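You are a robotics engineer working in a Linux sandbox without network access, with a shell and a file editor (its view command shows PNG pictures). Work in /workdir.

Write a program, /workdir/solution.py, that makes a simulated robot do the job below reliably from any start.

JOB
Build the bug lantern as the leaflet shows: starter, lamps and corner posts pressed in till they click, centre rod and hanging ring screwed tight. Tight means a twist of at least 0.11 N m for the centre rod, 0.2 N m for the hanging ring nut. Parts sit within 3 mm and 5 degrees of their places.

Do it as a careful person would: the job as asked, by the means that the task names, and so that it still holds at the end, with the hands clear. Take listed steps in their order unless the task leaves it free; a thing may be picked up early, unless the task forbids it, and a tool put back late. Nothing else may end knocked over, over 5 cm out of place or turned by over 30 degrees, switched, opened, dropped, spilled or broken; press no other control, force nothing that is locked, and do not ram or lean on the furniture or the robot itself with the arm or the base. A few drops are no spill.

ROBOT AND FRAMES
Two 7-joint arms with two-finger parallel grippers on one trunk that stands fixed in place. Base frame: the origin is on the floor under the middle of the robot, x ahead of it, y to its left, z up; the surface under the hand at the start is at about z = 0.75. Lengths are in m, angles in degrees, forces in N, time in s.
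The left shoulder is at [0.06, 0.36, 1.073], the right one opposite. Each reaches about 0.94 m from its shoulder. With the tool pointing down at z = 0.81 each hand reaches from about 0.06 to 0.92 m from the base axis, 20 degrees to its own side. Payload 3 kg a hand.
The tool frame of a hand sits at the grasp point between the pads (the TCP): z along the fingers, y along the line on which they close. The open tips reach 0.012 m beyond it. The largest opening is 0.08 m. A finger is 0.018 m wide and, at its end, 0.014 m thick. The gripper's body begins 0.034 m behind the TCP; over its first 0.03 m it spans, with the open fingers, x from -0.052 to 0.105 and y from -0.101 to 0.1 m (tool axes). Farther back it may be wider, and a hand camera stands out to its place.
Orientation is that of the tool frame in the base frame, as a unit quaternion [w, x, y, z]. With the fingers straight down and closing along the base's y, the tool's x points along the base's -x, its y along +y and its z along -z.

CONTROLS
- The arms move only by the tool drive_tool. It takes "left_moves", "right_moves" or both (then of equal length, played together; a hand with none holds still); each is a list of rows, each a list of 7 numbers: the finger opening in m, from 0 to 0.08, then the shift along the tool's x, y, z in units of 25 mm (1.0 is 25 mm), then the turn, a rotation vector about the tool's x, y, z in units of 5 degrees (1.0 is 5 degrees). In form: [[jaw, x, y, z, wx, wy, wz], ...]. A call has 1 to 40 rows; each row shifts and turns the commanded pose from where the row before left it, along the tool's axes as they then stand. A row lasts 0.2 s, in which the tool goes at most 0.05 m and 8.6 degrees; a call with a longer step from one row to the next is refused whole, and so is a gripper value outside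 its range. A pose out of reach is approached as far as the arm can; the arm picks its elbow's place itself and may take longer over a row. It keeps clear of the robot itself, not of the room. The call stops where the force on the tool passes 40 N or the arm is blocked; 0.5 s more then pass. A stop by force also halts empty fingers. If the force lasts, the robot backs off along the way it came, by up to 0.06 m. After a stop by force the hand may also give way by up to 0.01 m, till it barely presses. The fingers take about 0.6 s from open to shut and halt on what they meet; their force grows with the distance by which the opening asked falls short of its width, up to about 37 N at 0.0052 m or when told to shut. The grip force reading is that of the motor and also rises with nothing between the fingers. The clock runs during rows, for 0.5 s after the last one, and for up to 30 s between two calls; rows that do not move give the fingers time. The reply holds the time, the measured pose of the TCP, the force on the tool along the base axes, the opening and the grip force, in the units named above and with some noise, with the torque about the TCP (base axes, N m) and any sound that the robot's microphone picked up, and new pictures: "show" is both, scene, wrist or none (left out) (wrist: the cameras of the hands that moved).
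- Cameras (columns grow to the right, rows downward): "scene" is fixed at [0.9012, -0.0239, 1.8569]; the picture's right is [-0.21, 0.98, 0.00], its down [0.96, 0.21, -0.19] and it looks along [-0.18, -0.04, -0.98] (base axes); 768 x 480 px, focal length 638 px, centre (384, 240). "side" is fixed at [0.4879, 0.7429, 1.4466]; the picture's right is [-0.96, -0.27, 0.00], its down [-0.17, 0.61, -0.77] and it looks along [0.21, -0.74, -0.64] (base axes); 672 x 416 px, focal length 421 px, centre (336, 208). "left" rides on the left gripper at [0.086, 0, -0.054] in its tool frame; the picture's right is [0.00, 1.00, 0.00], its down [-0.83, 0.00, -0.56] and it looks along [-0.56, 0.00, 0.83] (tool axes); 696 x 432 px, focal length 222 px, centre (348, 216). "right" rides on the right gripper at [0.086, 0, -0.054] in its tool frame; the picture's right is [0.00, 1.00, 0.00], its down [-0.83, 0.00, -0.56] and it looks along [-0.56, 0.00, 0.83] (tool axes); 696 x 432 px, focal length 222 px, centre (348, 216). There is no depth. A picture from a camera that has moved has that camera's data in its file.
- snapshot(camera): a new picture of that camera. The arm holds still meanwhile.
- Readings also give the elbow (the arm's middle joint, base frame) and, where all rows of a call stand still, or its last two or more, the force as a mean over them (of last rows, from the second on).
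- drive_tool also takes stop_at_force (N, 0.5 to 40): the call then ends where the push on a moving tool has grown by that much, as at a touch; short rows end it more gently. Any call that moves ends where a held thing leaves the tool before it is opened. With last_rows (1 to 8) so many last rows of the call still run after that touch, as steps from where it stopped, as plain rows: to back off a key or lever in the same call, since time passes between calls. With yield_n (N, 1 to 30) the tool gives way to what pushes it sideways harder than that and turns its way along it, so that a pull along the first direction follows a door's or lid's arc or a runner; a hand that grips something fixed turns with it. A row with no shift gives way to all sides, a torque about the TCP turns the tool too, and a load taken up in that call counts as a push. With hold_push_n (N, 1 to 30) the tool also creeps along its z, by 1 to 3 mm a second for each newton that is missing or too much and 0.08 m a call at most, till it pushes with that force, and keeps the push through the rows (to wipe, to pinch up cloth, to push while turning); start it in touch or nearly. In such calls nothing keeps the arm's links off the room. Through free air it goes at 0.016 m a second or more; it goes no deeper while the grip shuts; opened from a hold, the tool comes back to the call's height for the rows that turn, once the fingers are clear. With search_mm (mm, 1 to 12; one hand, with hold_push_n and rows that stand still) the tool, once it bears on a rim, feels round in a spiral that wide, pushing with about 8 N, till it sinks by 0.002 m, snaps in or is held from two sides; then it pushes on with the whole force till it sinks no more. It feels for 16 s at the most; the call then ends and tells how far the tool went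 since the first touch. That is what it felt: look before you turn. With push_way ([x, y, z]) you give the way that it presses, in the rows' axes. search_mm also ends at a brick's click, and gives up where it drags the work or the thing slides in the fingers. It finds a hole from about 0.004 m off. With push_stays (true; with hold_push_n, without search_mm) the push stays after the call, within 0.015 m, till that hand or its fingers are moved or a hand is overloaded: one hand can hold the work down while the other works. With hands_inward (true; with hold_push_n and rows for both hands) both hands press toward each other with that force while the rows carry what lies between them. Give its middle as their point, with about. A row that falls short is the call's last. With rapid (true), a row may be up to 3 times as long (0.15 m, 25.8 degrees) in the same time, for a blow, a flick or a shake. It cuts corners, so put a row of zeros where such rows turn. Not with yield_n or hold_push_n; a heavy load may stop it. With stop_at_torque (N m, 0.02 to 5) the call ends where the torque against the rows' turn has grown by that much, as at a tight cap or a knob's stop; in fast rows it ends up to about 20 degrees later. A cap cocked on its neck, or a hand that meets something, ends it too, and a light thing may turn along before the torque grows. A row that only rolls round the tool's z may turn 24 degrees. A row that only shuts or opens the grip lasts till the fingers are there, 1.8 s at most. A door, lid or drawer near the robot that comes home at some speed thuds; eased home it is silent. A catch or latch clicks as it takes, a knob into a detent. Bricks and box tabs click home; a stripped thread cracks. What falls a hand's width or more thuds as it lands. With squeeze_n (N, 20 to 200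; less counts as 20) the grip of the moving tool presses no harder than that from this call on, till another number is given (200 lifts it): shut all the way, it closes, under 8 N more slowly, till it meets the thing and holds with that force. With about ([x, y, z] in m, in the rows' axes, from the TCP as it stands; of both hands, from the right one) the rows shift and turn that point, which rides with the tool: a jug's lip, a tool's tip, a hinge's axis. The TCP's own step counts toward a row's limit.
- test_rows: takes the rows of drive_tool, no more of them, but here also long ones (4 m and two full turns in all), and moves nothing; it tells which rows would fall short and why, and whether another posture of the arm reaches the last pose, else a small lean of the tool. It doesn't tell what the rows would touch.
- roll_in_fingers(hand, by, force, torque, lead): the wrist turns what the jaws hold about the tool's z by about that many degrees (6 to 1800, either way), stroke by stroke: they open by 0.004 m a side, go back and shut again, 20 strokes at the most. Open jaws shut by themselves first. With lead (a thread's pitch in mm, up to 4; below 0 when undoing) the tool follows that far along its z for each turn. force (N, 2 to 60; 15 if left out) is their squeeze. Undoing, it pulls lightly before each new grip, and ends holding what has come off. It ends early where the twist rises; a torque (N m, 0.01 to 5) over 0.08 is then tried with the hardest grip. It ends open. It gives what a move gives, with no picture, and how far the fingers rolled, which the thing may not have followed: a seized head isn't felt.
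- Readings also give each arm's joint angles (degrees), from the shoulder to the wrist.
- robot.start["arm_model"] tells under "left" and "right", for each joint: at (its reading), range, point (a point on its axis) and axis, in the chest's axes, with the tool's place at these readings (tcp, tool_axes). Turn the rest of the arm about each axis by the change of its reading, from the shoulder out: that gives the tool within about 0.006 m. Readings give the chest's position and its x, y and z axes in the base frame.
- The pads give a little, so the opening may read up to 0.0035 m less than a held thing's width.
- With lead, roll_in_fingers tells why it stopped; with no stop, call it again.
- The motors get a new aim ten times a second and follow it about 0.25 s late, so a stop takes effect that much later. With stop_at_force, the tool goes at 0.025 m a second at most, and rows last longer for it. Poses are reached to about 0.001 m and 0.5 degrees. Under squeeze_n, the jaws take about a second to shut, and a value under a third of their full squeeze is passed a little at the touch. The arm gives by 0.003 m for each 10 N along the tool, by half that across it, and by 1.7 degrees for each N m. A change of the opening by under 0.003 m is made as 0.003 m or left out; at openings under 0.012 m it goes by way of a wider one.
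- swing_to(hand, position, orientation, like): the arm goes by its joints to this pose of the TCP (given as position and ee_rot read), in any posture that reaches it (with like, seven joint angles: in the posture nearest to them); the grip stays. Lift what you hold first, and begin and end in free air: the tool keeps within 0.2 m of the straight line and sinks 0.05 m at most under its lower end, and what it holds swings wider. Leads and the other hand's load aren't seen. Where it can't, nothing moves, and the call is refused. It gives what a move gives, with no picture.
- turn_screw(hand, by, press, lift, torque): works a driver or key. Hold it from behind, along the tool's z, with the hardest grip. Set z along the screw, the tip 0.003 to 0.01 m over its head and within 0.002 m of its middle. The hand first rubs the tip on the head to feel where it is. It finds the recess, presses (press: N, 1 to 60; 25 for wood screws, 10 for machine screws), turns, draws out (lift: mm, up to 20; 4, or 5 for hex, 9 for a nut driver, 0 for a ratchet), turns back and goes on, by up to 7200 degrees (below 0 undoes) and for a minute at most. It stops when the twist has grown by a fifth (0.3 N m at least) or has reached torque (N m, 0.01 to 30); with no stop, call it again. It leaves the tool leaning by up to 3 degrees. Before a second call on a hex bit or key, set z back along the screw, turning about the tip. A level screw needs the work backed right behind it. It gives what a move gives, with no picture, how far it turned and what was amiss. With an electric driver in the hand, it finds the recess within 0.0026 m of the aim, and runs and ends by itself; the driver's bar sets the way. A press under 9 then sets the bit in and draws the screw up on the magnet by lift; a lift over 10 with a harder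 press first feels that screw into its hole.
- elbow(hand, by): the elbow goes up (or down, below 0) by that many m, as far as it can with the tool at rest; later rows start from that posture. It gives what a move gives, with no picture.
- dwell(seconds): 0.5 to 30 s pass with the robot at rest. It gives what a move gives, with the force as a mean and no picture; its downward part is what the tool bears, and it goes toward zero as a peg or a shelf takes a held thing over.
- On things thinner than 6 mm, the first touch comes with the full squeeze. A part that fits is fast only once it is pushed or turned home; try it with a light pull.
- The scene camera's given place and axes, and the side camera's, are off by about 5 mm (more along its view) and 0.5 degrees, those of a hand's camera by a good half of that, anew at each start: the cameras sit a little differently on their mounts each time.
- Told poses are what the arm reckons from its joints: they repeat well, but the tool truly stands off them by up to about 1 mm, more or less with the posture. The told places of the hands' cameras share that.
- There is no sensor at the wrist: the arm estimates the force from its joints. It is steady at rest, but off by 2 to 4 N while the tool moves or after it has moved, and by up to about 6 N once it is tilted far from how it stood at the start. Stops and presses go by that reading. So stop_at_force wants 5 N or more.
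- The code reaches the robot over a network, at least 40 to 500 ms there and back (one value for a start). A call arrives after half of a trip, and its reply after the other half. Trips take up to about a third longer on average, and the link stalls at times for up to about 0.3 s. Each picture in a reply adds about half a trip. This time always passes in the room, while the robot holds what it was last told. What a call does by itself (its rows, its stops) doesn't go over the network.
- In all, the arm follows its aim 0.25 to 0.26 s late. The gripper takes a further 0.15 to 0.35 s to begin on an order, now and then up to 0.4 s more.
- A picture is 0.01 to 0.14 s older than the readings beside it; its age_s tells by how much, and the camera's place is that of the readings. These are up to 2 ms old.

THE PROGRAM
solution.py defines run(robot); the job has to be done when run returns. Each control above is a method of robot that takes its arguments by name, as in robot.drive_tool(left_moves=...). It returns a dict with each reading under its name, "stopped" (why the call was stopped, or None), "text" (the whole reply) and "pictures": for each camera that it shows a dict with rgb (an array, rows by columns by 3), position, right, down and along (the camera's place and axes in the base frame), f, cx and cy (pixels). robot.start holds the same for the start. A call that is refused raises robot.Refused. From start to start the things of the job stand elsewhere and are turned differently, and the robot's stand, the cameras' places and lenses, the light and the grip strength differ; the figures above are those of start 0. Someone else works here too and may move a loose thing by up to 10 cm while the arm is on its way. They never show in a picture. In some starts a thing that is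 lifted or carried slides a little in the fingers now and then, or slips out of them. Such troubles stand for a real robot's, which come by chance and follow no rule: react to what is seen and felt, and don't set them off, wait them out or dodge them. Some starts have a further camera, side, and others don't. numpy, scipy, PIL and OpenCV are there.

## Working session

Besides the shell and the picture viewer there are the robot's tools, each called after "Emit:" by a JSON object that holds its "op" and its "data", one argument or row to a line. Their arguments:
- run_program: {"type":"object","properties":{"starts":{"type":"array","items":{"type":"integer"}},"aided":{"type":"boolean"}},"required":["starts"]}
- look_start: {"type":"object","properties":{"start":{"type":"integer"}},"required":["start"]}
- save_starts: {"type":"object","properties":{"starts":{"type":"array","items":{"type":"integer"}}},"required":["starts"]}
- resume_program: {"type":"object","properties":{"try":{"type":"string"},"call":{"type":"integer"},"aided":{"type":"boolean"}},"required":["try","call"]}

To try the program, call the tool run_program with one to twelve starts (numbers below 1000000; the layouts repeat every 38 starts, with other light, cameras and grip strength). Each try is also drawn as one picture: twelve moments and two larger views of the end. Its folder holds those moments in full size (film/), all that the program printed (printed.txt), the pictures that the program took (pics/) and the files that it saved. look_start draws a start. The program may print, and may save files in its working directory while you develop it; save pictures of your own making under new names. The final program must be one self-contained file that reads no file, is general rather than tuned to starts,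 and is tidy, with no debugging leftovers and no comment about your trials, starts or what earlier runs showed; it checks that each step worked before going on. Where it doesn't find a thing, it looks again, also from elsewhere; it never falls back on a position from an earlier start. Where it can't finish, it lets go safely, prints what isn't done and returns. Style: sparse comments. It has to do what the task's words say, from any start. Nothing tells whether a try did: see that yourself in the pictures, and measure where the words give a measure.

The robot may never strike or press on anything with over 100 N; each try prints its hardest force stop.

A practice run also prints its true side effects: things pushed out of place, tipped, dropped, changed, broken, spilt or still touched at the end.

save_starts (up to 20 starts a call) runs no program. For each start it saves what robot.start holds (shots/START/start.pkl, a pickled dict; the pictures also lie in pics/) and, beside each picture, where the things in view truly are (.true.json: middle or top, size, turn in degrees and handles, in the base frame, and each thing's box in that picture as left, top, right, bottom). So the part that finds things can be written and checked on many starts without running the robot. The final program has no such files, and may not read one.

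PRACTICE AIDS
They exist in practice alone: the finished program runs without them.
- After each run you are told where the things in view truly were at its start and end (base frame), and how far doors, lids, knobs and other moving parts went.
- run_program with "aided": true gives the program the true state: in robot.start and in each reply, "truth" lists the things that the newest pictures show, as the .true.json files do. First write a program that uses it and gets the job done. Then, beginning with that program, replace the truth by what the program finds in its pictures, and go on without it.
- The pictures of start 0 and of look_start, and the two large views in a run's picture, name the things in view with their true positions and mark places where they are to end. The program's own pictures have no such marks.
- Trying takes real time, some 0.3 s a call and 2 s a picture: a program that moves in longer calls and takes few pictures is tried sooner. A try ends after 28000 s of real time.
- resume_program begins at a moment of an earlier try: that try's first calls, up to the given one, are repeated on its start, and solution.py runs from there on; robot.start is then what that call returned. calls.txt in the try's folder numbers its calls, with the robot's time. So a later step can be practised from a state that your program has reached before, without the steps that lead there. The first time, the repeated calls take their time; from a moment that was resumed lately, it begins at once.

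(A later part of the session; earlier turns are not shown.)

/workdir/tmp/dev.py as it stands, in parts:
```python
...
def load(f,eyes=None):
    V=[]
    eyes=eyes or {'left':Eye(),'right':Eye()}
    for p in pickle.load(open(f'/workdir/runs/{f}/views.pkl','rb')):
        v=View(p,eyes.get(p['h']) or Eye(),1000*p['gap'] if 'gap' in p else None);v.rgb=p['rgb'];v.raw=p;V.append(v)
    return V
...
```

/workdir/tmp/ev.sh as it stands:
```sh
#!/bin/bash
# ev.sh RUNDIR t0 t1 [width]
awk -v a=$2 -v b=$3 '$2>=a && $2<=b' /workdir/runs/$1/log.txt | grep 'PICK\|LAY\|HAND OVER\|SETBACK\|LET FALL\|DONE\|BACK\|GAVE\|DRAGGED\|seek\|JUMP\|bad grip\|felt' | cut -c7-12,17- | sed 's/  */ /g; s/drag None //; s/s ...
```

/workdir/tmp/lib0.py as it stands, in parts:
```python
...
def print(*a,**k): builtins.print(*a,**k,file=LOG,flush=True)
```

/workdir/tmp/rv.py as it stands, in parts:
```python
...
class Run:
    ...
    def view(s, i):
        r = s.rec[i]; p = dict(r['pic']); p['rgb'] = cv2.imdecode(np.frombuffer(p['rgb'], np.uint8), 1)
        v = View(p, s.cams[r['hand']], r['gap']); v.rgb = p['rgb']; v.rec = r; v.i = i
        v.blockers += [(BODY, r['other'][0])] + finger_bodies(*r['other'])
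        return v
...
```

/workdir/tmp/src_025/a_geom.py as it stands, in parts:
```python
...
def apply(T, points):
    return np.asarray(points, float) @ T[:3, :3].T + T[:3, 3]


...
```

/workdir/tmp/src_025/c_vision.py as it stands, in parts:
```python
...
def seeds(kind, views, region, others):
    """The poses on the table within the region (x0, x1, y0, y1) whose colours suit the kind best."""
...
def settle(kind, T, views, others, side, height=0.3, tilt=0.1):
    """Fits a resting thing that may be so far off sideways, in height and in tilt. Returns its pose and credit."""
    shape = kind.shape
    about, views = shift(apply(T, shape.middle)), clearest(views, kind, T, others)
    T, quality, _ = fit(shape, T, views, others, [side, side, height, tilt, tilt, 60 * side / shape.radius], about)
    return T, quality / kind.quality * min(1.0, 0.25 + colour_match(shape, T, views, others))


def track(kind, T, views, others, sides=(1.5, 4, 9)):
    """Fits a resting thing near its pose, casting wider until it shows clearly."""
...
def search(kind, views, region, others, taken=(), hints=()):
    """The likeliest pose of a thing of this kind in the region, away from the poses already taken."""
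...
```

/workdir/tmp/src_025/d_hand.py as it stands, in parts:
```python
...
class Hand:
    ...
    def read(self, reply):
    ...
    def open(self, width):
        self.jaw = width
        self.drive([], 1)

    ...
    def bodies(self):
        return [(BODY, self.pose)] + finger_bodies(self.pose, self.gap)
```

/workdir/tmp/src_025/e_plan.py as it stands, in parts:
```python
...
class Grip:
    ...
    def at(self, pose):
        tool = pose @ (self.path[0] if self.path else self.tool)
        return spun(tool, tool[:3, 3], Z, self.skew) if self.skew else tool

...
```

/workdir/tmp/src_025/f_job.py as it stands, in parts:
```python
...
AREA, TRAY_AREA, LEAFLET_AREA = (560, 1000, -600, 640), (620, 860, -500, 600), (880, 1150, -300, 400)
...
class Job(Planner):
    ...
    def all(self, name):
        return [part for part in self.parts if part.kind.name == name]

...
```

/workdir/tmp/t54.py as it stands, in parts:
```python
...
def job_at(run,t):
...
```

```bash
cd /workdir; tmp/ev.sh 025_start1023 0 375 190; awk '$2>=285 && $2<=372' runs/025_start1023/log.txt | cut -c1-210 | head -70
```

```text
 0 seek base 1.19 [685.8 44.5 749.8] z[1 0 100] yaw -175.6 
 26 seek base 1.10 [685.8 45.1 749.5] z[0 0 100] yaw -175.2 
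 26 seek roof 0.78 [684.7 -152.3 753.5] z[0 2 100] yaw 89.9 
 26 seek roof 0.90 [684.5 -161.7 755.4] z[1 -1 100] yaw -89.9 
 26 seek rack 1.18 [710 329.4 749.8] z[0 0 100] yaw -0.1 
 26 seek tray 0.93 [711.3 -230.6 748.5] z[-1 0 100] yaw -0.1 
 26 seek leaflet 1.03 [913.9 110.6 752.9] z[0 0 100] yaw 5.0 
 26 seek roof 0.96 [684.6 -162 754.7] z[1 -1 100] yaw 179.9 
 26 seek lamp 1.34 [912.6 -195.3 759.5] z[-29 -96 -2] yaw 122.6 
 26 seek lamp 1.25 [760 -445.1 760.2] z[-99 10 -4] yaw 42.3 
 26 seek starter 0.57 [734.8 227.5 760.9] z[-99 -2 11] yaw -174.3 
 26 seek starter 0.52 [798.5 242.4 760.8] z[3 -100 -3] yaw 78.1 
 26 seek starter 0.61 [798.8 401.7 765.9] z[-5 -100 -1] yaw 60.0 
 26 seek hanging ring 1.22 [683.2 -280.9 765.7] z[57 -82 -1] yaw 52.9 
 26 PICK base right spot(-28,46.5,w67) at [-28 0 46.5] along [0 0 -100] x [100 0 -0] cost 1.2 lean 0 [32 62 0 62 0 56 27]
 147 PICK centre rod right spot(0,134,w5) at [0 0 134] along [0 0 -100] x [-87 -50 -0] cost 4.6 lean 0 [6 48 0 73 0 59 -23]
 176 DONE centre rod
 180 PICK centre rod right spot(0,134,w5) at [0 0 134] along [0 0 -100] x [50 -87 0] cost 2.7 lean 0 [34 40 0 82 0 58 -86]
 184 seek base 1.05 [658.1 48 749.8] z[0 0 100] yaw 179.9 
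 295 PICK centre rod right spot(0,102,w18.4) at [0 0 102] along [0 -71 -71] x [0 -71 71] cost 6.2 lean 45 [65 42 -34 103 -50 18 -81]
 341 seek starter 0.60 [793.3 484.4 774.1] z[1 -86 -50] yaw 87.4 
 341 seek starter 0.71 [717.9 331.1 761 ] z[0 -100 1] yaw 0.3 
 341 seek starter 0.70 [763.3 289.3 760.4] z[100 -3 5] yaw 91.3 
 341 SETBACK: there is no way to take the starter
 365 SETBACK: the left hand has no free way
 369 SETBACK: the left hand has no free way
 372 SETBACK: the left hand has no free way
  664   285   43     #127 r drive 1  [659.3  48.1 913.8] q [40 41 -8 82  6 58 91] F [-1.8, -1.3, -0.5] T [0.12, -0.27, 0.17] gap 15.6/0  {'right_mean force': [-1.65, -1.42, -0.48]}
  665   286   43     #128 r drive 1  [659.3  48.  913.9] q [40 41 -8 82  6 58 91] F [-1.7, -1.1, -0.5] T [0.1, -0.27, 0.18] gap 15.6/0  
  669   288   43     #129 r drive 8  [658.6  48.4 913.5] q [ 17  44  24  81 -19  60 -76] F [-1.3, -0.5, 0.2] T [0.06, -0.03, 0.05] gap 15.6/0  
  672   289   43     #130 r drive 1  [659.   48.2 913.4] q [ 17  44  24  81 -19  60 -76] F [-0.9, -0.1, 0.4] T [0.07, -0.06, 0.07] gap 5.6/48  {'right_mean force': [-1.14, -0.23, 0.2]}
  677   291   43     #131 r drive 5  [659.1  48.1 913.1] q [29 41  6 82 -5 57 17] F [-0.8, 0.1, -0.5] T [0.1, -0.12, -0.06] gap 5.6/48  
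  680   292   43     #132 r drive 1  [659.2  48.2 913.9] q [29 41  6 82 -5 57 17] F [-1.5, -0.3, -1.0] T [0.14, -0.22, 0.01] gap 10.7/0  {'right_mean force': [-1.0, -0.21, -1.07]}
  682   293   43     #133 r drive 3  [658.9  47.8 958.8] q [29 38  7 80 -4 62 17] F [-1.3, -1.1, -0.4] T [0.08, -0.07, -0.11] gap 10.7/0  {'right_mean force': [-1.27, -1.17, 0.09]}
  684   295   43     #134 l drive 3  [ 499.7  524.1 1039.8] q [ -2 -12 -18 136  -5  55 -17] F [0.4, 1.1, -0.6] T [0.06, 0.02, -0.05] gap 80.0/0  
  684   295   43 PICK centre rod right spot(0,102,w18.4) at [  0.   0. 102.] along [ -0. -71. -71.] x [ -0. -71.  71.] skew 0 drag None cost 6.2 lean 45 [ 65.  42. -34. 103. -50.  18. -81.]
  695   302   43     #135 r drive 31  [658.8  49.  936.6] q [ 33  32   5 101 -72  35 -76] F [1.1, 1.2, -1.1] T [-0.04, -0.04, -0.22] gap 79.6/0  {'right_mean force': [1.05, 0.85, -1.45]}
  696   302   43   view 23 right
  696   302   43   refit base 1.00 [658.2  48.4 749.1] z[  0   0 100] yaw -179.9 
  696   302   43   showing centre rod 1.10 
  696   302   43     #137 test every row is in reach
  699   304   43     #138 r drive 1  [658.8  48.9 936.5] q [ 33  32   5 101 -72  35 -76] F [1.1, 0.9, -1.0] T [-0.02, -0.03, -0.21] gap 30.6/0  {'right_mean force': [1.05, 1.01, -1.05]}
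  700   304   43     #139 r drive 1  [657.8  47.4 926.1] q [ 33  32   5 102 -74  35 -74] F [0.9, 1.0, -0.5] T [-0.01, -0.03, -0.18] gap 30.6/0  
  704   307   43     #140 r drive 1 {'stop_at_force': 8} [658.6  48.7 881.5] q [ 34  37   3 100 -78  33 -68] F [1.1, 0.3, -2.5] T [-0.07, -0.3, -0.04] gap 30.6/0  
  707   308   43     #141 r drive 1  [658.6  48.5 881.6] q [ 34  37   3 100 -78  33 -69] F [0.9, -0.6, -2.4] T [-0.17, -0.24, -0.07] gap 17.5/48  {'right_mean force': [0.93, -0.31, -2.34]}
  709   309   43     #142 r drive 1  [658.6  48.5 881.6] q [ 34  37   3 100 -78  34 -69] F [1.0, -0.8, -2.5] T [-0.19, -0.23, -0.07] gap 17.5/48  {'right_mean force': [0.9, -0.83, -2.46]}
  715   310   43     #143 r drive 5  [658.6  48.6 881.5] q [ 38  41   5  92 -65  51 -64] F [0.4, -0.3, -1.6] T [-0.26, 0.03, -0.01] gap 17.5/49  {'right_mean force': [0.34, -0.29, -1.86]}
  718   312   43     #144 r drive 1  [658.6  48.6 881.6] q [ 38  41   5  92 -65  51 -64] F [0.7, 0.8, -2.1] T [-0.07, -0.16, -0.19] gap 24.6/0  {'right_mean force': [0.66, 0.55, -2.1]}
  718   312   43   TWIST 2160.0 0.18 []
  721   313   43     #145 r drive 1  [658.7  48.6 881.6] q [ 38  41   5  92 -65  51 -64] F [0.7, 0.8, -2.0] T [-0.11, -0.15, -0.2] gap 17.5/48  {'right_mean force': [0.61, 0.86, -2.05]}
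  726   314   43     #146 r drive 5  [658.2  50.  881.4] q [ 40  48   5  79 -54  69 -59] F [0.9, 4.2, -0.9] T [-0.18, 0.02, 0.19] gap 16.9/48  {'right_mean force': [0.41, 4.06, -0.88]}
  730   316   43     #147 r drive 1  [658.2  48.7 881.5] q [ 40  48   5  79 -54  69 -59] F [-0.4, 0.6, -1.1] T [-0.1, -0.01, 0.08] gap 25.0/0  {'right_mean force': [0.09, 1.63, -1.31]}
  730   316   43   TWIST 2180.0 0.11 []
  733   317   43     #148 r drive 1  [658.5  49.2 881.5] q [ 40  48   5  79 -54  69 -59] F [1.6, 2.5, -0.7] T [-0.1, 0.08, 0.03] gap 17.2/49  {'right_mean force': [0.82, 1.75, -0.9]}
  739   319   43     #149 r drive 5  [658.9  49.4 881.9] q [ 42  59   4  58 -43  87 -54] F [0.5, 2.5, -0.1] T [0.1, -0.04, 0.28] gap 17.0/48  {'right_mean force': [-0.04, 2.22, 0.05]}
  743   320   43     #150 r drive 1  [658.4  48.7 881.4] q [ 42  59   4  57 -43  88 -54] F [-1.0, -0.2, -0.4] T [0.07, -0.1, 0.0] gap 24.1/0  {'right_mean force': [-0.29, 1.14, -0.74]}
  743   320   43   TWIST 2200.0 0.28 []
  744   321   43     #151 r drive 1  [658.3  48.8 881.3] q [ 42  59   4  57 -43  88 -54] F [-1.0, -0.2, -0.4] T [0.07, -0.09, 0.0] gap 24.1/0  {'right_mean force': [-1.0, -0.18, -0.42]}
  746   322   43     #152 r drive 3  [657.9  48.8 926.9] q [ 42  56   4  58 -43  91 -56] F [-1.7, -0.2, 0.0] T [0.02, -0.06, -0.14] gap 24.1/0  {'right_mean force': [-2.0, -0.73, 0.55]}
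  753   326   44     #153 l drive 15  [758.8 331.7 990. ] q [ 9 31 -9 87  5 62  0] F [0.4, 0.3, -1.3] T [0.09, 0.09, 0.0] gap 80.0/0  {'left_mean force': [0.33, 0.26, -1.65]}
  754   326   44   view 24 left
  757   328   44     #155 l drive 8  [776.9 464.9 990.5] q [ -1  36 -10  78   6  66 -12] F [0.7, 0.8, -1.4] T [-0.07, 0.03, -0.06] gap 80.0/0  {'left_mean force': [0.61, 0.67, -1.42]}
  759   328   44   view 25 left
  766   333   44     #157 l drive 19  [778.2 421.2 989.8] q [ -9  35   6  80  -4  65 -93] F [-0.4, 2.1, -0.7] T [-0.08, 0.08, -0.13] gap 80.0/0  {'left_mean force': [-0.3, 2.05, -0.82]}
  767   333   44   view 26 left
  777   341   44     #159 l drive 34  [778.7 382.  989.4] q [ 14  37 -22  80  14  66  80] F [0.5, 0.5, -1.4] T [0.02, 0.08, -0.02] gap 80.0/0  {'left_mean force': [0.44, 0.43, -1.38]}
  779   341   44   view 27 left
  787   341   51   seek starter 0.60 [793.3 484.4 774.1] z[  1 -86 -50] yaw 87.4 
  794   341   58   seek starter 0.71 [717.9 331.1 761. ] z[   0 -100    1] yaw 0.3 
  801   341   64   seek starter 0.70 [763.3 289.3 760.4] z[100  -3   5] yaw 91.3 
  801   341   65   refit starter 0.73 [717.6 331.1 761. ] z[   0 -100    1] yaw 0.6 
  801   341   65 SETBACK: there is no way to take the starter
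  833   362   65     #161 l drive 2  [778.7 382.  989.4] q [ 14  37 -22  80  14  66  80] F [0.4, 0.3, -1.4] T [0.04, 0.09, 0.0] gap 80.0/0  {'left_mean force': [0.42, 0.37, -1.31]}
  835   363   65     #162 r drive 2  [658.2  49.  926.5] q [ 42  56   4  57 -43  91 -56] F [-1.7, -0.1, -0.3] T [0.06, -0.05, 0.07] gap 24.1/0  {'right_mean force': [-1.69, -0.01, -0.31]}
  839   365   65     #163 r drive 24  [ 658.2   48.8 1015.5] q [ 43  52   4  53 -42  98 -61] F [-0.7, -1.1, 0.2] T [0.11, -0.08, 0.14] gap 24.1/0  
  839   365   65 SETBACK: the left hand has no free way
  840   366   65     #164 l drive 2  [778.8 381.9 989.5] q [ 14  37 -22  80  14  66  80] F [0.4, 0.3, -0.9] T [0.06, 0.05, -0.05] gap 80.0/0  {'left_mean force': [0.28, 0.24, -1.01]}
  842   367   65     #165 r drive 2  [ 658.3   48.8 1015.2] q [ 43  52   4  53 -42  98 -61] F [-0.8, -1.2, -0.3] T [0.08, -0.11, 0.15] gap 24.1/0  {'right_mean force': [-0.79, -1.12, -0.16]}
  845   369   66     #166 r drive 22  [ 658.3   48.8 1015.2] q [ 43  52   4  53 -42  98 -61] F [-0.8, -1.0, -0.2] T [0.07, -0.11, 0.15] gap 24.1/0  
  845   369   66 SETBACK: the left hand has no free way
  846   370   66     #167 l drive 2  [778.8 381.9 989.4] q [ 14  37 -22  80  14  66  80] F [0.2, 0.3, -1.0] T [0.07, 0.03, -0.04] gap 80.0/0  {'left_mean force': [0.28, 0.24, -1.05]}
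  848   371   66     #168 r drive 2  [ 658.3   48.8 1015.2] q [ 43  52   4  53 -42  98 -61] F [-0.7, -1.1, -0.2] T [0.08, -0.1, 0.15] gap 24.1/0  {'right_mean force': [-0.78, -1.08, -0.16]}
  850   372   66     #169 r drive 22  [ 658.3   48.8 1015.2] q [ 43  52   4  53 -42  98 -61] F [-0.8, -1.0, -0.2] T [0.07, -0.11, 0.15] gap 24.1/0  
  851   372   66 SETBACK: the left hand has no free way
```

View /workdir/runs/025_start1023/film.png

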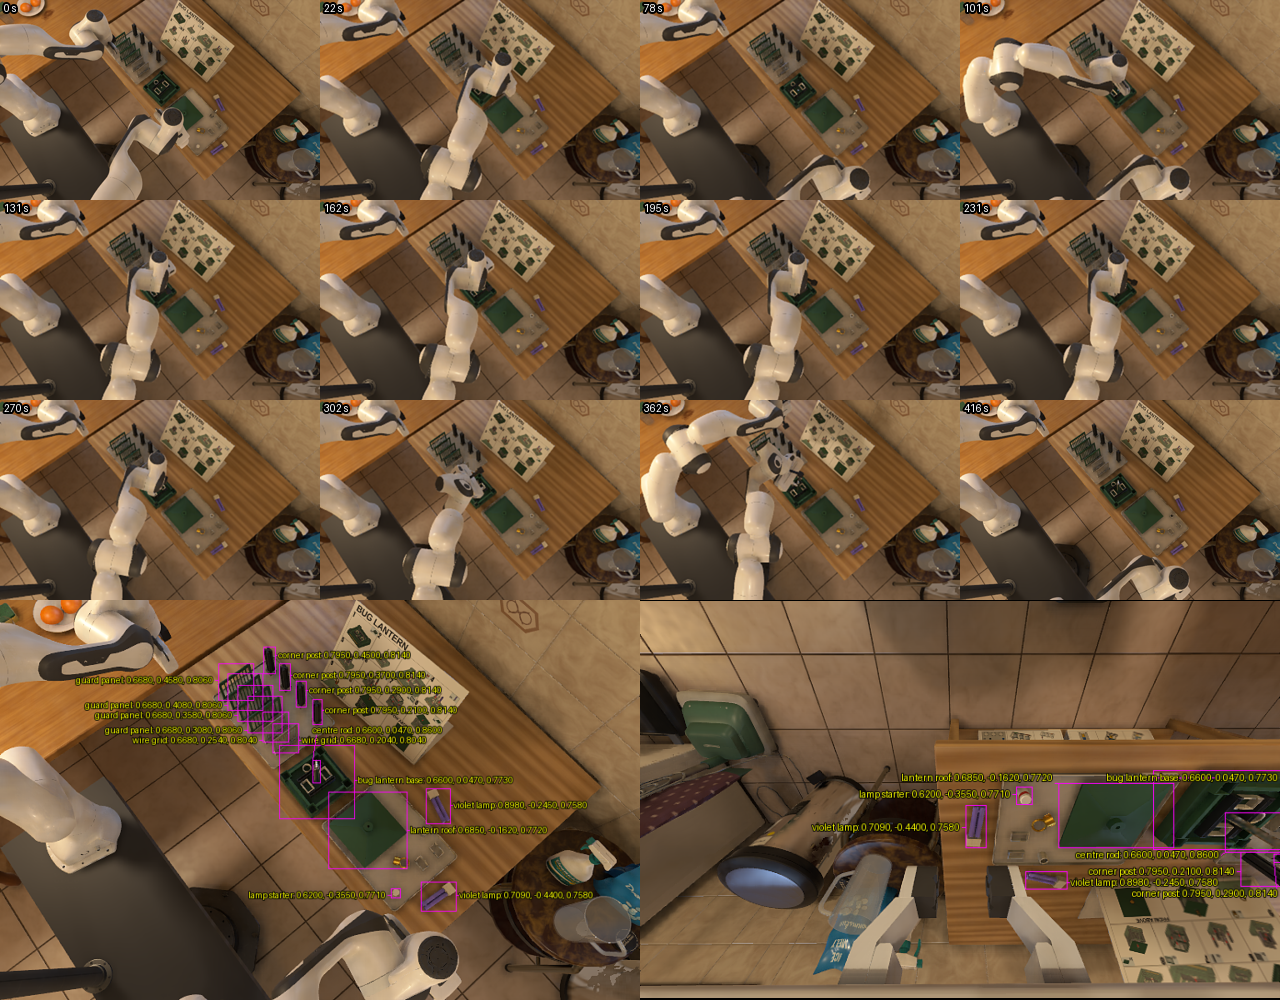

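```bash
cd /workdir/tmp; cat rv.py; cat t54.py | head -20; cat t60.py; grep -h "seek starter" ../runs/025_*/log.txt ../runs/015_*/log.txt | awk '$2<80{printf "%s ", $6}'; echo;  grep -h "seek hanging" ../runs/025_*/log.txt ../runs/015_*/log.txt | awk '$2<80{printf "%s ", $7}'; echo;  grep -h "seek lamp" ../runs/025_*/log.txt ../runs/015_*/log.txt | awk '$2<80{printf "%s ", $6}'
```

```text
exec(open('/workdir/tmp/dev.py').read())
import os
TRUE_NAMES = {'base': 'bug lantern base', 'roof': 'lantern roof', 'starter': 'lamp starter', 'lamp': 'violet lamp'}
class Run:
    def __init__(s, name):
        s.f = open(f'/workdir/runs/{name}/views.pkl', 'rb'); s.rec = []; s.name = name
        while True:
            try: s.rec.append(pickle.load(s.f))
            except Exception: break
        s.cams = {h: Camera() for h in ('left', 'right')}
        for r in s.rec: s.cams[r['hand']].mount, s.cams[r['hand']].wood = r['mount'], r['wood']
    def __len__(s): return len(s.rec)
    def view(s, i):
        r = s.rec[i]; p = dict(r['pic']); p['rgb'] = cv2.imdecode(np.frombuffer(p['rgb'], np.uint8), 1)
        v = View(p, s.cams[r['hand']], r['gap']); v.rgb = p['rgb']; v.rec = r; v.i = i
        v.blockers += [(BODY, r['other'][0])] + finger_bodies(*r['other'])
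        return v
    def state(s, i): return s.rec[i]['state']
    def bodies(s, i, skip=()): return [(KINDS[n].shape, T) for k, (n, T, h) in enumerate(s.state(i)) if T is not None and k not in skip]
    def held(s, i):
        return next(((k, n, T) for k, (n, T, h) in enumerate(s.state(i)) if h in ('left', 'right')), None)
    def truth(s, i, name, near=None):
        ts = [t for t in s.rec[i]['truth'] or [] if t['name'] == TRUE_NAMES.get(name, name)]
        if not ts: return None
        return ts[0] if near is None else min(ts, key=lambda t: np.linalg.norm(1000*np.array(t['centre']) - near))
def raw(v, size=(696, 432)): return (255*(v.rgb[:, :, ::-1]/255.)**0.75).astype(np.uint8)
exec(open('rv.py').read())
np.set_printoptions(precision=0)
def job_at(run,t):
    R=Run(run); i=max(k for k,r in enumerate(R.rec) if r['t']<=t)
    n=int(run.split('start')[1])%38
    d=pickle.load(open(f'/workdir/shots/{n}/start.pkl','rb'))
    J=Job(type('R',(),{'start':d,'Refused':Exception}))
    for th,(name,T,h) in zip(J.things,R.state(i)):
        th.place,th.holder=T,None
    for th,(name,T,h) in zip(J.things,R.state(i)):
        if h in('base','rack','tray'): th.put(T,getattr(J,h))
    return R,i,J
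if __name__=='__main__':
  for run,t in (('011_start40',559),('011_start66',481)):
    R,i,J=job_at(run,t); h=J.hands[1]
    print(run,h.arm.points[0],J.tray.pose[:3,3],yaw_of(J.tray.pose))
    for p in J.all('lamp')+J.all('hanging ring')+J.all('starter'):
        print(p.kind.name,p.holder and p.holder.kind.name,p.pose[:3,3],100*p.pose[:3,2],100*p.pose[:3,0],'in tray',apply(inv(J.tray.pose),apply(p.pose,p.kind.shape.middle)), [ (t['centre'],t['yaw'],t['tilt']) for k in range(8) for t in [R.truth(k,p.kind.name,apply(p.pose,p.kind.shape.middle))] if t][:1])
    p=[p for p in J.all('lamp') if p.holder is None][0]
    m=apply(p.pose,[0,0,61])-h.arm.points[0]
exec(open('/workdir/tmp/rv.py').read())
ims=[];RS={}
for a in sys.argv[1:]:
    if 'start' in a: R=RS.get(a) or RS.setdefault(a,Run(a)); name=a; continue
    if a[0]=='t': i=min(range(len(R)),key=lambda k:abs(R.rec[k]['t']-float(a[1:])))
    else: i=int(a)%len(R)
    v=R.view(i); im=raw(v)[:330,60:636].copy(); cv2.putText(im,'%s %d t=%.0f'%(name[4:],i,v.rec['t']),(5,20),0,0.6,(0,255,255),2); ims.append(im)
sheet(ims)
1.38 1.18 1.29 1.19 1.41 1.41 1.42 1.41 0.76 0.70 1.18 0.61 1.37 0.65 1.31 0.57 0.52 0.61 1.34 1.31 1.39 1.32 1.30 1.39 0.53 1.27 1.26 1.36 1.45 1.22 1.27 
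1.15 0.96 1.13 1.05 1.31 1.25 1.24 0.80 1.11 0.64 0.62 0.61 1.04 0.68 1.22 1.22 1.13 1.06 1.02 1.26 1.17 1.23 1.08 1.21 1.03 0.89 1.10 1.14 
1.42 1.40 1.34 1.27 1.28 1.14 1.36 1.30 1.48 1.43 1.39 1.37 1.43 1.42 1.35 1.39 1.28 0.98 1.35 1.23 1.40 1.31 1.34 1.25 1.36 1.33 1.47 1.17 1.35 1.41 1.43 1.38 1.25 1.37 1.29 1.29 1.38 1.36 1.37 1.14 1.33 1.31 1.41 1.42 1.14 1.34 1.43 1.36 
```

```bash
cd /workdir/tmp; cat > t121.py <<'EOF'
exec(open('t54.py').read().split("if __name__")[0])
import re
def truth0(n):
    d={}
    for f in glob.glob(f'/workdir/shots/{n%38}/pics/*.true.json'):
        import json
        j=json.load(open(f))
    return j
if __name__=='__main__':
  name=sys.argv[1]
  for run in sys.argv[2:]:
    R=Run(run); i=6
    R,i,J=job_at(run,R.rec[6]['t'])
    V=[R.view(k) for k in range(6)]
    p=J.all(name)[0]
    true=p.pose
    if '1023' in run and name=='starter': true=at(620,-355,754)
    for q in J.all('starter')+J.all('hanging ring'):
        if q is p or name=='starter': q.place=None
    out=[]
    for _ in range(4):
        S=seeds(p.kind,V,AREA,J.bodies(p))
        d=[np.linalg.norm(apply(T,p.kind.shape.middle)-apply(true,p.kind.shape.middle)) for T in S]
        k=[k for k,T in enumerate(S) if d[k]<9 and abs(T[:3,2]@true[:3,2])>0.9]
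        pose,cr=search(p.kind,V,AREA,J.bodies(p))
        out.append('%s/%d:%.2f'%(k[0] if k else '-',len(S),cr))
    print(run,true[:3,3],'true credit %.2f'%track(p.kind,true,V,J.bodies(p))[1],out,flush=True)
EOF
export OMP_NUM_THREADS=1; python3 t121.py starter 025_start10{23,12,13,14,15,16} > m1.txt & python3 t121.py starter 025_start10{17,18,19,20,21,22} > m2.txt; wait; cat m1.txt m2.txt; python3 t60.py 025_start1023 3 4 5 2
```

```text
025_start1023 [ 620. -355.  754.] true credit 1.23 ['0/128:1.23', '0/84:0.55', '5/128:0.59', '0/128:1.21']
025_start1012 [ 619. -356.  754.] true credit 1.40 ['0/38:1.42', '0/82:1.41', '0/128:1.42', '0/85:1.42']
025_start1013 [ 616. -318.  754.] true credit 1.14 ['0/128:1.17', '13/83:1.17', '7/81:0.56', '0/128:1.15']
025_start1014 [ 615. -407.  754.] true credit 1.23 ['0/72:1.24', '0/81:1.25', '0/79:1.23', '0/128:1.27']
025_start1015 [ 621. -405.  754.] true credit 1.26 ['4/128:0.66', '11/128:0.60', '0/87:0.64', '0/57:1.24']
025_start1016 [ 668. -419.  753.] true credit 1.39 ['1/92:0.60', '0/108:1.40', '0/95:1.41', '0/128:1.40']
025_start1017 [ 663. -295.  753.] true credit 1.35 ['0/128:1.41', '4/94:0.55', '13/121:1.39', '0/128:0.66']
025_start1018 [ 628. -311.  754.] true credit 1.43 ['0/82:0.58', '0/80:1.45', '5/57:1.43', '2/81:1.46']
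025_start1019 [ 621. -355.  753.] true credit 1.41 ['0/80:1.42', '0/80:1.42', '1/82:1.43', '0/80:0.62']
025_start1020 [ 618. -368.  753.] true credit 1.07 ['6/86:1.11', '0/58:1.10', '7/88:1.09', '16/88:1.16']
025_start1021 [ 625. -348.  754.] true credit 1.37 ['0/128:1.33', '15/84:1.34', '16/86:1.34', '0/94:1.34']
025_start1022 [ 619. -354.  754.] true credit 1.29 ['0/81:0.59', '0/81:1.32', '0/98:1.34', '0/108:1.35']
```

View /workdir/tmp/a.jpg

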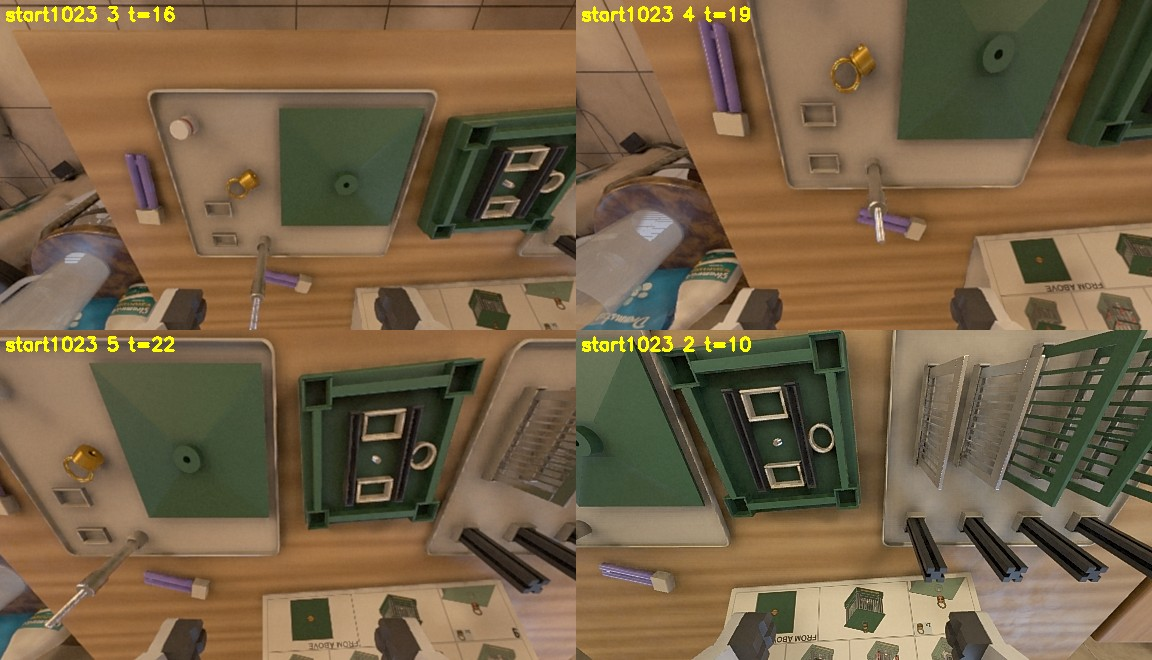

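```bash
cd /workdir/tmp; cat > t122.py <<'EOF'
exec(open('t54.py').read().split("if __name__")[0])
np.set_printoptions(precision=1)
name='starter'
for run in sys.argv[1:]:
    R=Run(run)
    R,i,J=job_at(run,R.rec[6]['t'])
    V=[R.view(k) for k in range(6)]
    p=J.all(name)[0]
    true=p.pose
    if '1023' in run and name=='starter': true=at(620,-355,754)
    for q in J.all('starter')+J.all('hanging ring'): q.place=None
    k=p.kind;O=J.bodies(p)
    for _ in range(4):
        S=seeds(p.kind,V,AREA,O)
        m=apply(true,k.shape.middle)
        near=[(j,T) for j,T in enumerate(S) if np.linalg.norm(apply(T,k.shape.middle)-m)<14 and abs(T[2,2])>0.9][:1]
        for j,T in near:
            out=[]
            for s0 in (3.6,6):
              for r in range(3):
                P,c=settle(k,T,V,O,s0,1.5,3);P,c=settle(k,P,V,O,1.8,1,3)
                out.append('%.2f'%c)
            print(run,j,T[:3,3]-true[:3,3],out,P[:3,3]-true[:3,3],flush=True)
EOF
export OMP_NUM_THREADS=1; python3 t122.py 025_start10{23,15} > m1.txt & python3 t122.py 025_start10{17,18} > m2.txt; wait; cat m1.txt m2.txt; grep -h "showing starter\|refit starter" ../runs/025_*/log.txt ../runs/015_*/log.txt | awk '{printf "%s:%s ", substr($4,1,1),$6}'; echo; grep -h "refit hanging" ../runs/025_*/log.txt ../runs/015_*/log.txt | awk '{printf "%s ", $7}'
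```

```text
025_start1023 0 [-5.  -2.5 -2. ] ['1.20', '1.20', '1.24', '1.25', '1.23', '1.25'] [-1.3 -0.6 -0.5]
025_start1023 2 [-2.5 -2.5 -2. ] ['1.22', '1.25', '1.24', '1.25', '1.24', '1.24'] [-1.3 -0.5 -0.5]
025_start1023 0 [-2.5  0.  -2. ] ['1.20', '1.19', '1.20', '1.20', '1.23', '1.20'] [-1.2 -0.5 -0.6]
025_start1023 0 [-2.5 -2.5 -2. ] ['1.27', '1.26', '1.26', '1.28', '1.26', '1.28'] [-1.1 -0.6 -0.3]
025_start1015 0 [-3.2 -2.4 -1.7] ['1.23', '1.22', '1.24', '1.24', '1.27', '1.26'] [ 0.1 -0.8 -0.2]
025_start1015 0 [-0.7  0.1 -1.7] ['1.25', '1.24', '1.23', '1.24', '1.23', '1.23'] [-0.3 -0.9 -0.1]
025_start1015 0 [-3.2 -2.4 -1.7] ['1.25', '1.25', '1.25', '1.20', '1.25', '1.23'] [-0.5 -0.7 -0.2]
025_start1015 4 [-0.7 -2.4 -1.7] ['1.27', '1.24', '1.25', '1.25', '1.24', '1.25'] [-0.2 -0.4 -0. ]
025_start1017 0 [-0.1 -0.4 -1.3] ['1.42', '1.43', '1.41', '1.40', '1.42', '1.41'] [ 0.  -0.3 -0.9]
025_start1017 16 [-0.1 -0.4 -1.3] ['1.40', '1.41', '1.40', '1.40', '1.42', '1.40'] [-0.1 -0.6 -0.9]
025_start1017 0 [-0.1 -0.4 -1.3] ['1.41', '1.42', '1.41', '1.41', '1.41', '1.40'] [-0.1 -0.5 -0.9]
025_start1017 0 [-0.1 -2.9 -1.3] ['1.43', '1.41', '1.41', '1.42', '1.43', '1.41'] [-0.1 -0.2 -0.9]
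025_start1018 0 [-0.1 -1.6 -1.8] ['1.44', '1.44', '1.45', '1.44', '1.42', '1.44'] [ 0.9  0.5 -0.4]
025_start1018 0 [ 2.4 -4.1 -1.8] ['1.46', '1.46', '1.45', '1.45', '1.46', '1.46'] [ 0.8 -0.5 -0.1]
025_start1018 0 [-0.1 -1.6 -1.8] ['1.43', '1.46', '1.46', '1.46', '1.43', '1.43'] [ 0.9 -0.5 -0.3]
025_start1018 0 [-0.1 -1.6 -1.8] ['1.44', '1.44', '1.44', '1.44', '1.46', '1.45'] [ 0.8 -0.4 -0.2]
r:1.35 r:1.38 s:1.49 r:1.17 r:1.27 s:1.39 r:1.27 r:1.29 s:1.48 r:1.13 r:1.33 s:1.38 r:1.37 r:1.39 s:1.50 r:1.31 r:1.41 s:1.47 r:1.38 r:1.36 s:1.51 r:1.31 r:1.34 s:1.52 r:1.04 r:1.19 s:1.39 r:1.32 r:1.36 s:1.48 r:1.29 r:1.38 s:1.47 r:0.54 r:0.73 r:1.31 r:1.35 s:1.51 r:1.31 r:1.34 s:1.50 r:1.27 r:1.31 s:1.52 r:1.27 r:0.27 r:0.51 r:0.54 r:1.28 r:1.36 s:1.49 r:1.22 r:1.31 s:1.44 r:1.33 r:1.38 s:1.50 r:1.27 r:1.32 s:1.44 r:1.18 r:1.22 s:1.39 r:1.34 r:1.32 s:1.49 r:1.40 r:1.43 s:1.50 r:1.20 r:1.30 s:1.50 r:1.24 r:1.34 s:1.45 
1.21 1.12 1.35 1.38 1.02 1.05 1.24 1.20 1.11 1.21 1.12 1.19 1.25 1.22 1.26 1.23 1.34 1.29 1.06 1.05 1.20 1.06 1.29 1.30 1.31 1.24 1.24 1.19 1.32 1.38 1.22 1.04 1.39 1.26 1.24 0.00 1.19 1.17 1.21 1.18 1.26 1.22 1.26 1.22 1.27 1.35 1.21 1.26 1.17 1.31 1.23 1.34 1.23 1.21 1.21 1.22 1.28 1.23 1.19 1.21 1.24 1.17 1.23 1.21 1.27 1.22 1.31 1.21 1.22 1.22 1.23 1.25 1.24 1.31 1.28 1.26 1.25 1.08 0.67 0.95 1.03 0.98 1.26 1.13 1.11 1.24 0.97 1.00 1.33 1.36 1.23 1.09 1.27 1.36 1.23 1.15 1.10 1.18 1.07 1.28 1.07 1.28 1.31 1.28 1.07 1.09 1.29 1.34 1.03 0.91 0.89 1.30 1.28 1.26 1.12 1.36 1.37 1.16 1.15 1.17 1.21 1.08 1.05 1.33 1.31 1.23 1.05 1.26 1.15 1.36 1.36 1.12 1.07 1.15 1.12 1.26 1.21 1.08 1.27 1.23 1.20 1.18 1.04 0.86 0.88 0.85 1.32 1.15 1.32 1.35 0.86 0.94 1.25 1.29 1.08 1.30 1.34 1.09 1.04 1.28 1.21 1.15 
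```

```bash
cd /workdir/tmp; cat > t123.py <<'EOF'
exec(open('t54.py').read().split("if __name__")[0])
np.set_printoptions(precision=1)
name='starter'
for run in sys.argv[1:]:
    R=Run(run)
    R,i,J=job_at(run,R.rec[6]['t'])
    V=[R.view(k) for k in range(6)]
    p=J.all(name)[0]
    true=p.pose
    if '1023' in run and name=='starter': true=at(620,-355,754)
    for q in J.all('starter')+J.all('hanging ring'): q.place=None
    k=p.kind;O=J.bodies(p)
    for _ in range(10):
        S=seeds(p.kind,V,AREA,O)
        m=apply(true,k.shape.middle)
        near=[j for j,T in enumerate(S) if np.linalg.norm(apply(T,k.shape.middle)-m)<9 and abs(T[2,2])>0.9][:1]
        up=[j for j,T in enumerate(S) if abs(T[2,2])>0.9][:1]
        print(near,up,len(S),end=' | ')
    print(run,flush=True)
EOF
export OMP_NUM_THREADS=1; python3 t123.py 025_start10{23,15} > m1.txt & python3 t123.py 025_start10{17,18} > m2.txt; wait; cat m1.txt m2.txt
```

```text
[0] [0] 128 | [0] [0] 123 | [0] [0] 128 | [0] [0] 128 | [0] [0] 123 | [0] [0] 128 | [0] [0] 48 | [0] [0] 97 | [0] [0] 86 | [0] [0] 128 | 025_start1023
[2] [2] 116 | [0] [0] 104 | [0] [0] 96 | [0] [0] 82 | [0] [0] 117 | [7] [7] 85 | [14] [14] 86 | [0] [0] 128 | [6] [6] 87 | [5] [5] 84 | 025_start1015
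[0] [0] 128 | [0] [0] 128 | [0] [0] 128 | [0] [0] 128 | [0] [0] 125 | [0] [0] 128 | [0] [0] 88 | [1] [1] 107 | [0] [0] 115 | [0] [0] 128 | 025_start1017
[0] [0] 80 | [0] [0] 80 | [0] [0] 83 | [0] [0] 80 | [0] [0] 80 | [13] [13] 64 | [16] [16] 87 | [0] [0] 103 | [4] [4] 85 | [7] [7] 82 | 025_start1018
```

```bash
cd /workdir; ls runs/025_start1023; sed -n 160,168p runs/025_start1023/calls.txt | cut -c1-400; awk '$2>=404' runs/025_start1023/log.txt | cut -c1-200; sed -n 60,95p src/z_dev.py
```

```text
calls.txt
film
film.png
log.txt
pics
printed.txt
solution.py
views.pkl
160 340.7 s snapshot
161 362.4 s drive_tool
162 363.4 s drive_tool
163 365.2 s drive_tool
164 366.3 s drive_tool
165 367.3 s drive_tool
166 368.7 s drive_tool
167 369.8 s drive_tool
168 370.8 s drive_tool
  907   404   72     #196 r drive 22  [ 658.3   48.8 1015.2] q [ 43  52   4  53 -42  98 -61] F [-0.8, -1.2, -0.1] T [0.08, -0.1, 0.14] gap 24.1/0  
  907   404   72 SETBACK: the left hand has no free way
  909   404   72     #197 l drive 2  [778.8 381.9 989.5] q [ 14  37 -22  80  14  66  80] F [0.3, 0.3, -1.2] T [0.07, 0.04, -0.05] gap 80.0/0  {'left_mean force': [0.3, 0.25, -1.15]}
  911   406   72     #198 r drive 2  [ 658.3   48.8 1015.2] q [ 43  52   4  53 -42  98 -61] F [-0.8, -1.0, -0.2] T [0.06, -0.11, 0.13] gap 24.1/0  {'right_mean force': [-0.79, -1.11, -0.11]}
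  914   407   73     #199 r drive 22  [ 658.3   48.8 1015.2] q [ 43  52   4  53 -42  98 -61] F [-0.9, -1.1, -0.1] T [0.08, -0.11, 0.15] gap 24.1/0  
  914   407   73 SETBACK: the left hand has no free way
  914   407   73 GAVE UP the left hand has no free way
  921   411   73     #200 l drive 18  [ 498.9  522.7 1040.5] q [  4 -13 -24 136  -6  55 -15] F [1.2, 0.9, -0.6] T [0.02, 0.17, -0.15] gap 80.0/0  
  928   416   73     #201 r drive 22  [ 499.2 -474.7 1040.2] q [  0 -14 -14 139  -4  55 -11] F [-0.7, -0.2, 0.0] T [-0.08, -0.15, -0.01] gap 24.1/0  
  928   416   73 FINISHED ['starter', 'lamp', 'lamp', 'wire grid', 'wire grid', 'corner post', 'corner post', 'corner post', 'corner post', 'guard panel', 'guard panel', 'guard panel', 'guard panel', 
    note('PICK', part.kind.name, hand.name, grip_text(grip), 'lean %.0f' % angle_between(T[:3, 2], -Z), hand.arm.solve(T[None])[0][0].round())


def log_placing(job, hand, p):
    T = above(p.holder.pose @ p.seat, p.early) @ inv(hand.part.place)
    note('PLACE', hand.part.kind.name, hand.name, p.seat[:3, 3], 'early', p.early, 'cost %.1f' % p.cost, 'lean %.0f' % angle_between(T[:3, 2], -Z),
         'room %.1f' % room(skin_of(job.bodies(hand.part)), T, hand.grip.release), hand.arm.solve(T[None])[0][0].round())


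def dev_turns():
    return [(t['name'][-4:], t['yaw'], round(1000 * t['centre'][2])) for t in SPY.truth or [] if t['name'] in ('bug lantern base', 'centre rod') or 'ring' in t['name']]


class Spy:
    def __init__(s, robot):
        s.robot, s.start, s.Refused, s.t, s.truth, s.views, s.n = robot, robot.start, robot.Refused, 0, robot.start.get('truth'), 0, 0
        s.all_truth, s.tcps = {}, [np.zeros(3)]
        s.learn()

    def learn(s, r=None):
        tcps = [1000 * np.array(r[h + '_position']) for h in ('left', 'right')] if r and 'left_position' in r else s.tcps
        s.tcps = tcps
        for t in s.truth or []:
            c, old = 1000 * np.array(t['centre']), s.all_truth.setdefault(t['name'], [])
            if not any(np.linalg.norm(c - o) < 8 for o in old):
                if old and min(np.linalg.norm(c - p) for p in tcps) > 125:
                    note('JUMP', t['name'], c, t['yaw'], t['tilt'], 'nearest before', min(old, key=lambda o: np.linalg.norm(c - o)))
                old.append(c)

    def __getattr__(s, name):
        def call(**k):
            s.n += 1
            try:
                r = getattr(s.robot, name)(**k)
            except s.Refused as e:
                note('    REFUSED', name, e)
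```

```bash
cd /workdir; tmp/ev.sh 025_start1018 940 1720 200 | awk 'NR<75'
```

```text
 955 felt 102.2 [4.7 -3.3]
 981 felt 102.8 [6.5 -3.5]
 982 SETBACK: the guard panel does not go in
 1001 DONE guard panel
 1001 PICK guard panel left spot(-37,100,w3) at [-37 0 100] along [0 0 -100] x [-100 0 -0] cost 5.0 lean 0 [-5 23 0 123 0 34 -5]
 1014 SETBACK: the left hand stopped in row 4 (left hand): the held thing left the tool; the commanded pose is now the measured one
 1033 seek guard panel 1.32 [640 407.2 763.4] z[17 0 99] yaw -0.1 
 1040 PICK guard panel left spot(-37,100,w3) at [-37 0 100] along [17 0 -98] x [-98 0 -17] cost 5.4 lean 0 [-5 20 0 125 0 35 -5]
 1076 DONE guard panel
 1076 PICK guard panel left spot(-37,100,w3) at [-37 0 100] along [0 0 -100] x [-100 0 0] cost 6.2 lean 0 [-15 25 0 119 0 36 -15]
 1105 DONE guard panel
 1105 PICK guard panel left spot(37,100,w3) at [37 0 100] along [0 0 -100] x [-100 0 -0] cost 6.5 lean 0 [-9 34 0 104 0 42 -9]
 1132 DONE guard panel
 1132 PICK roof left spot(0,36,w27.6) at [0 0 36] along [0 0 -100] x [-100 0 -0] cost 5.0 lean 0 [37 65 0 57 0 58 42]
 1164 DONE roof
 1164 PICK hanging ring right spot(0,11,w24) at [-8.2 0.2 11.1] along [71 -2 -71] x [-71 2 -71] cost 29.8 lean 45 [-29 53 45 111 70 4 50]
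 1193 seek hanging ring 1.19 [770.6 -144.8 766.1] z[-57 -80 -19] yaw -7.4 
 1193 SETBACK: the hanging ring had moved
 1196 PICK hanging ring right spot(0,11,w24) at [-4.4 1.6 10.1] along [91 -32 26] x [-24 9 97] cost 53.9 lean 4 [17 58 -1 73 -2 52 -36]
 1213 LAY hanging ring [667.9 -214.1 768.5] z[13 -98 -16] yaw 30.7
 1235 seek hanging ring 1.19 [670.1 -216.9 768.3] z[10 -96 -25] yaw 42.3 
 1235 PICK hanging ring right spot(0,11,w24) at [-3.6 1.3 9.9] along [91 -33 26] x [-24 9 97] cost 53.1 lean 1 [11 40 1 109 1 31 -85]
 1250 LAY hanging ring [666.4 -174.2 771.3] z[70 -63 -32] yaw 101.4
 1274 seek hanging ring 1.25 [666.3 -175.3 769.6] z[72 -64 -27] yaw 95.7 
 1274 PICK hanging ring right spot(0,11,w24) at [-4.1 0.9 9.8] along [95 -20 26] x [25 -5 -97] cost 52.9 lean 1 [16 42 1 105 1 34 57]
 1292 LAY hanging ring [649.9 -229 770.1] z[90 -34 -28] yaw 127.3
 1311 seek hanging ring 1.24 [652.2 -231.2 769.9] z[90 -32 -31] yaw 141.2 
 1311 PICK hanging ring right spot(0,11,w24) at [-4.2 0.5 9.7] along [96 -12 26] x [26 -3 -97] cost 53.3 lean 2 [11 39 1 109 1 34 30]
 1322 LAY hanging ring [685.6 -172.4 770.1] z[91 31 -28] yaw 165.7
 1341 seek hanging ring 1.28 [686.5 -173.8 770.8] z[90 32 -31] yaw 179.1 
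 1341 PICK hanging ring right spot(0,11,w24) at [-4.3 0.4 9.6] along [96 -10 26] x [26 -3 -97] cost 53.3 lean 3 [17 46 0 96 0 42 -2]
 1352 LAY hanging ring [650 -97 770.2] z[89 -35 -29] yaw 125.9
 1373 seek hanging ring 1.11 [650.1 -98.2 769.8] z[90 -34 -27] yaw -167.5 
 1373 PICK hanging ring right spot(0,11,w24) at [-4.2 -0.1 9.7] along [97 1 26] x [26 0 -97] cost 53.2 lean 2 [22 44 1 100 2 38 42]
 1391 LAY hanging ring [714.7 -151.2 770.5] z[18 94 -29] yaw -131.3
 1414 seek hanging ring 1.16 [716.4 -152.7 767.5] z[20 95 -23] yaw -154.5 
 1414 PICK hanging ring right spot(0,11,w24) at [-4.1 1.3 10 ] along [92 -29 26] x [25 -8 -97] cost 53.3 lean 2 [17 49 1 91 1 39 -61]
 1432 LAY hanging ring [662.2 -223.4 770.1] z[-14 95 -28] yaw -117.9
 1453 seek hanging ring 1.19 [663.6 -224.5 769.3] z[-15 95 -26] yaw -137.4 
 1453 PICK hanging ring right spot(0,11,w24) at [-3.6 1.4 9.9] along [90 -34 26] x [24 -9 -97] cost 53.1 lean 1 [14 39 -1 110 -1 31 -84]
 1474 LAY hanging ring [711.8 -144 770.9] z[-72 63 -29] yaw -75.6
 1497 seek hanging ring 1.22 [712.3 -144.5 768 ] z[-72 64 -27] yaw -59.6 
 1497 PICK hanging ring right spot(0,11,w24) at [-4.1 0.6 9.8] along [96 -14 26] x [-26 4 97] cost 52.9 lean 1 [20 47 0 94 -1 38 59]
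 1515 LAY hanging ring [723.4 -217 770.6] z[-70 67 -24] yaw -44.0
 1534 seek hanging ring 1.21 [724.4 -215.5 769 ] z[-74 62 -26] yaw -56.4 
 1534 PICK hanging ring right spot(0,11,w24) at [-4 0.4 9.9] along [96 -11 26] x [-26 3 97] cost 52.9 lean 1 [13 46 0 96 -1 37 54]
 1551 LAY hanging ring [741.7 -154.4 769.7] z[-97 5 -24] yaw -3.1
 1570 seek hanging ring 1.28 [741.4 -154.9 768.8] z[-97 3 -22] yaw -5.8 
 1570 PICK hanging ring right spot(0,11,w24) at [-4.3 0.1 10 ] along [97 -3 26] x [-26 1 97] cost 53.1 lean 2 [17 51 0 86 1 45 18]
 1586 SETBACK: the right hand stopped in row 3 (right hand): the held thing left the tool; the commanded pose is now the measured one
 1607 seek hanging ring 1.20 [742.8 -162.8 769.2] z[-94 -20 -27] yaw 33.2 
 1607 PICK hanging ring right spot(0,11,w24) at [-4.1 -0.4 9.8] along [96 9 26] x [-26 -3 97] cost 53.0 lean 1 [16 50 0 89 0 40 4]
 1628 LAY hanging ring [681.1 -244.6 770.1] z[-94 -19 -28] yaw 39.2
 1646 seek hanging ring 1.23 [680.7 -245.4 768.2] z[-95 -20 -22] yaw 70.0 
 1646 PICK hanging ring right spot(0,11,w24) at [-4.1 -1.5 10 ] along [91 33 26] x [-24 -9 97] cost 53.2 lean 2 [10 40 0 108 0 34 -1]
 1658 LAY hanging ring [670.5 -129.9 768.5] z[2 -99 -16] yaw 157.8
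 1681 seek hanging ring 1.20 [671.8 -133.3 767.8] z[-2 -96 -27] yaw 118.7 
 1681 PICK hanging ring right spot(0,11,w24) at [-4.2 -0.8 9.7] along [95 18 26] x [-25 -5 97] cost 53.4 lean 2 [18 43 1 103 2 33 -72]
 1695 LAY hanging ring [647 -118.8 770.9] z[0 -95 -31] yaw 122.9
 1715 seek hanging ring 1.23 [648.8 -119.7 768.3] z[-4 -97 -24] yaw 130.7 
 1715 PICK hanging ring right spot(0,11,w24) at [-4.1 -0.8 9.8] along [95 18 26] x [-25 -5 97] cost 53.0 lean 1 [21 41 1 107 1 32 -69]
```

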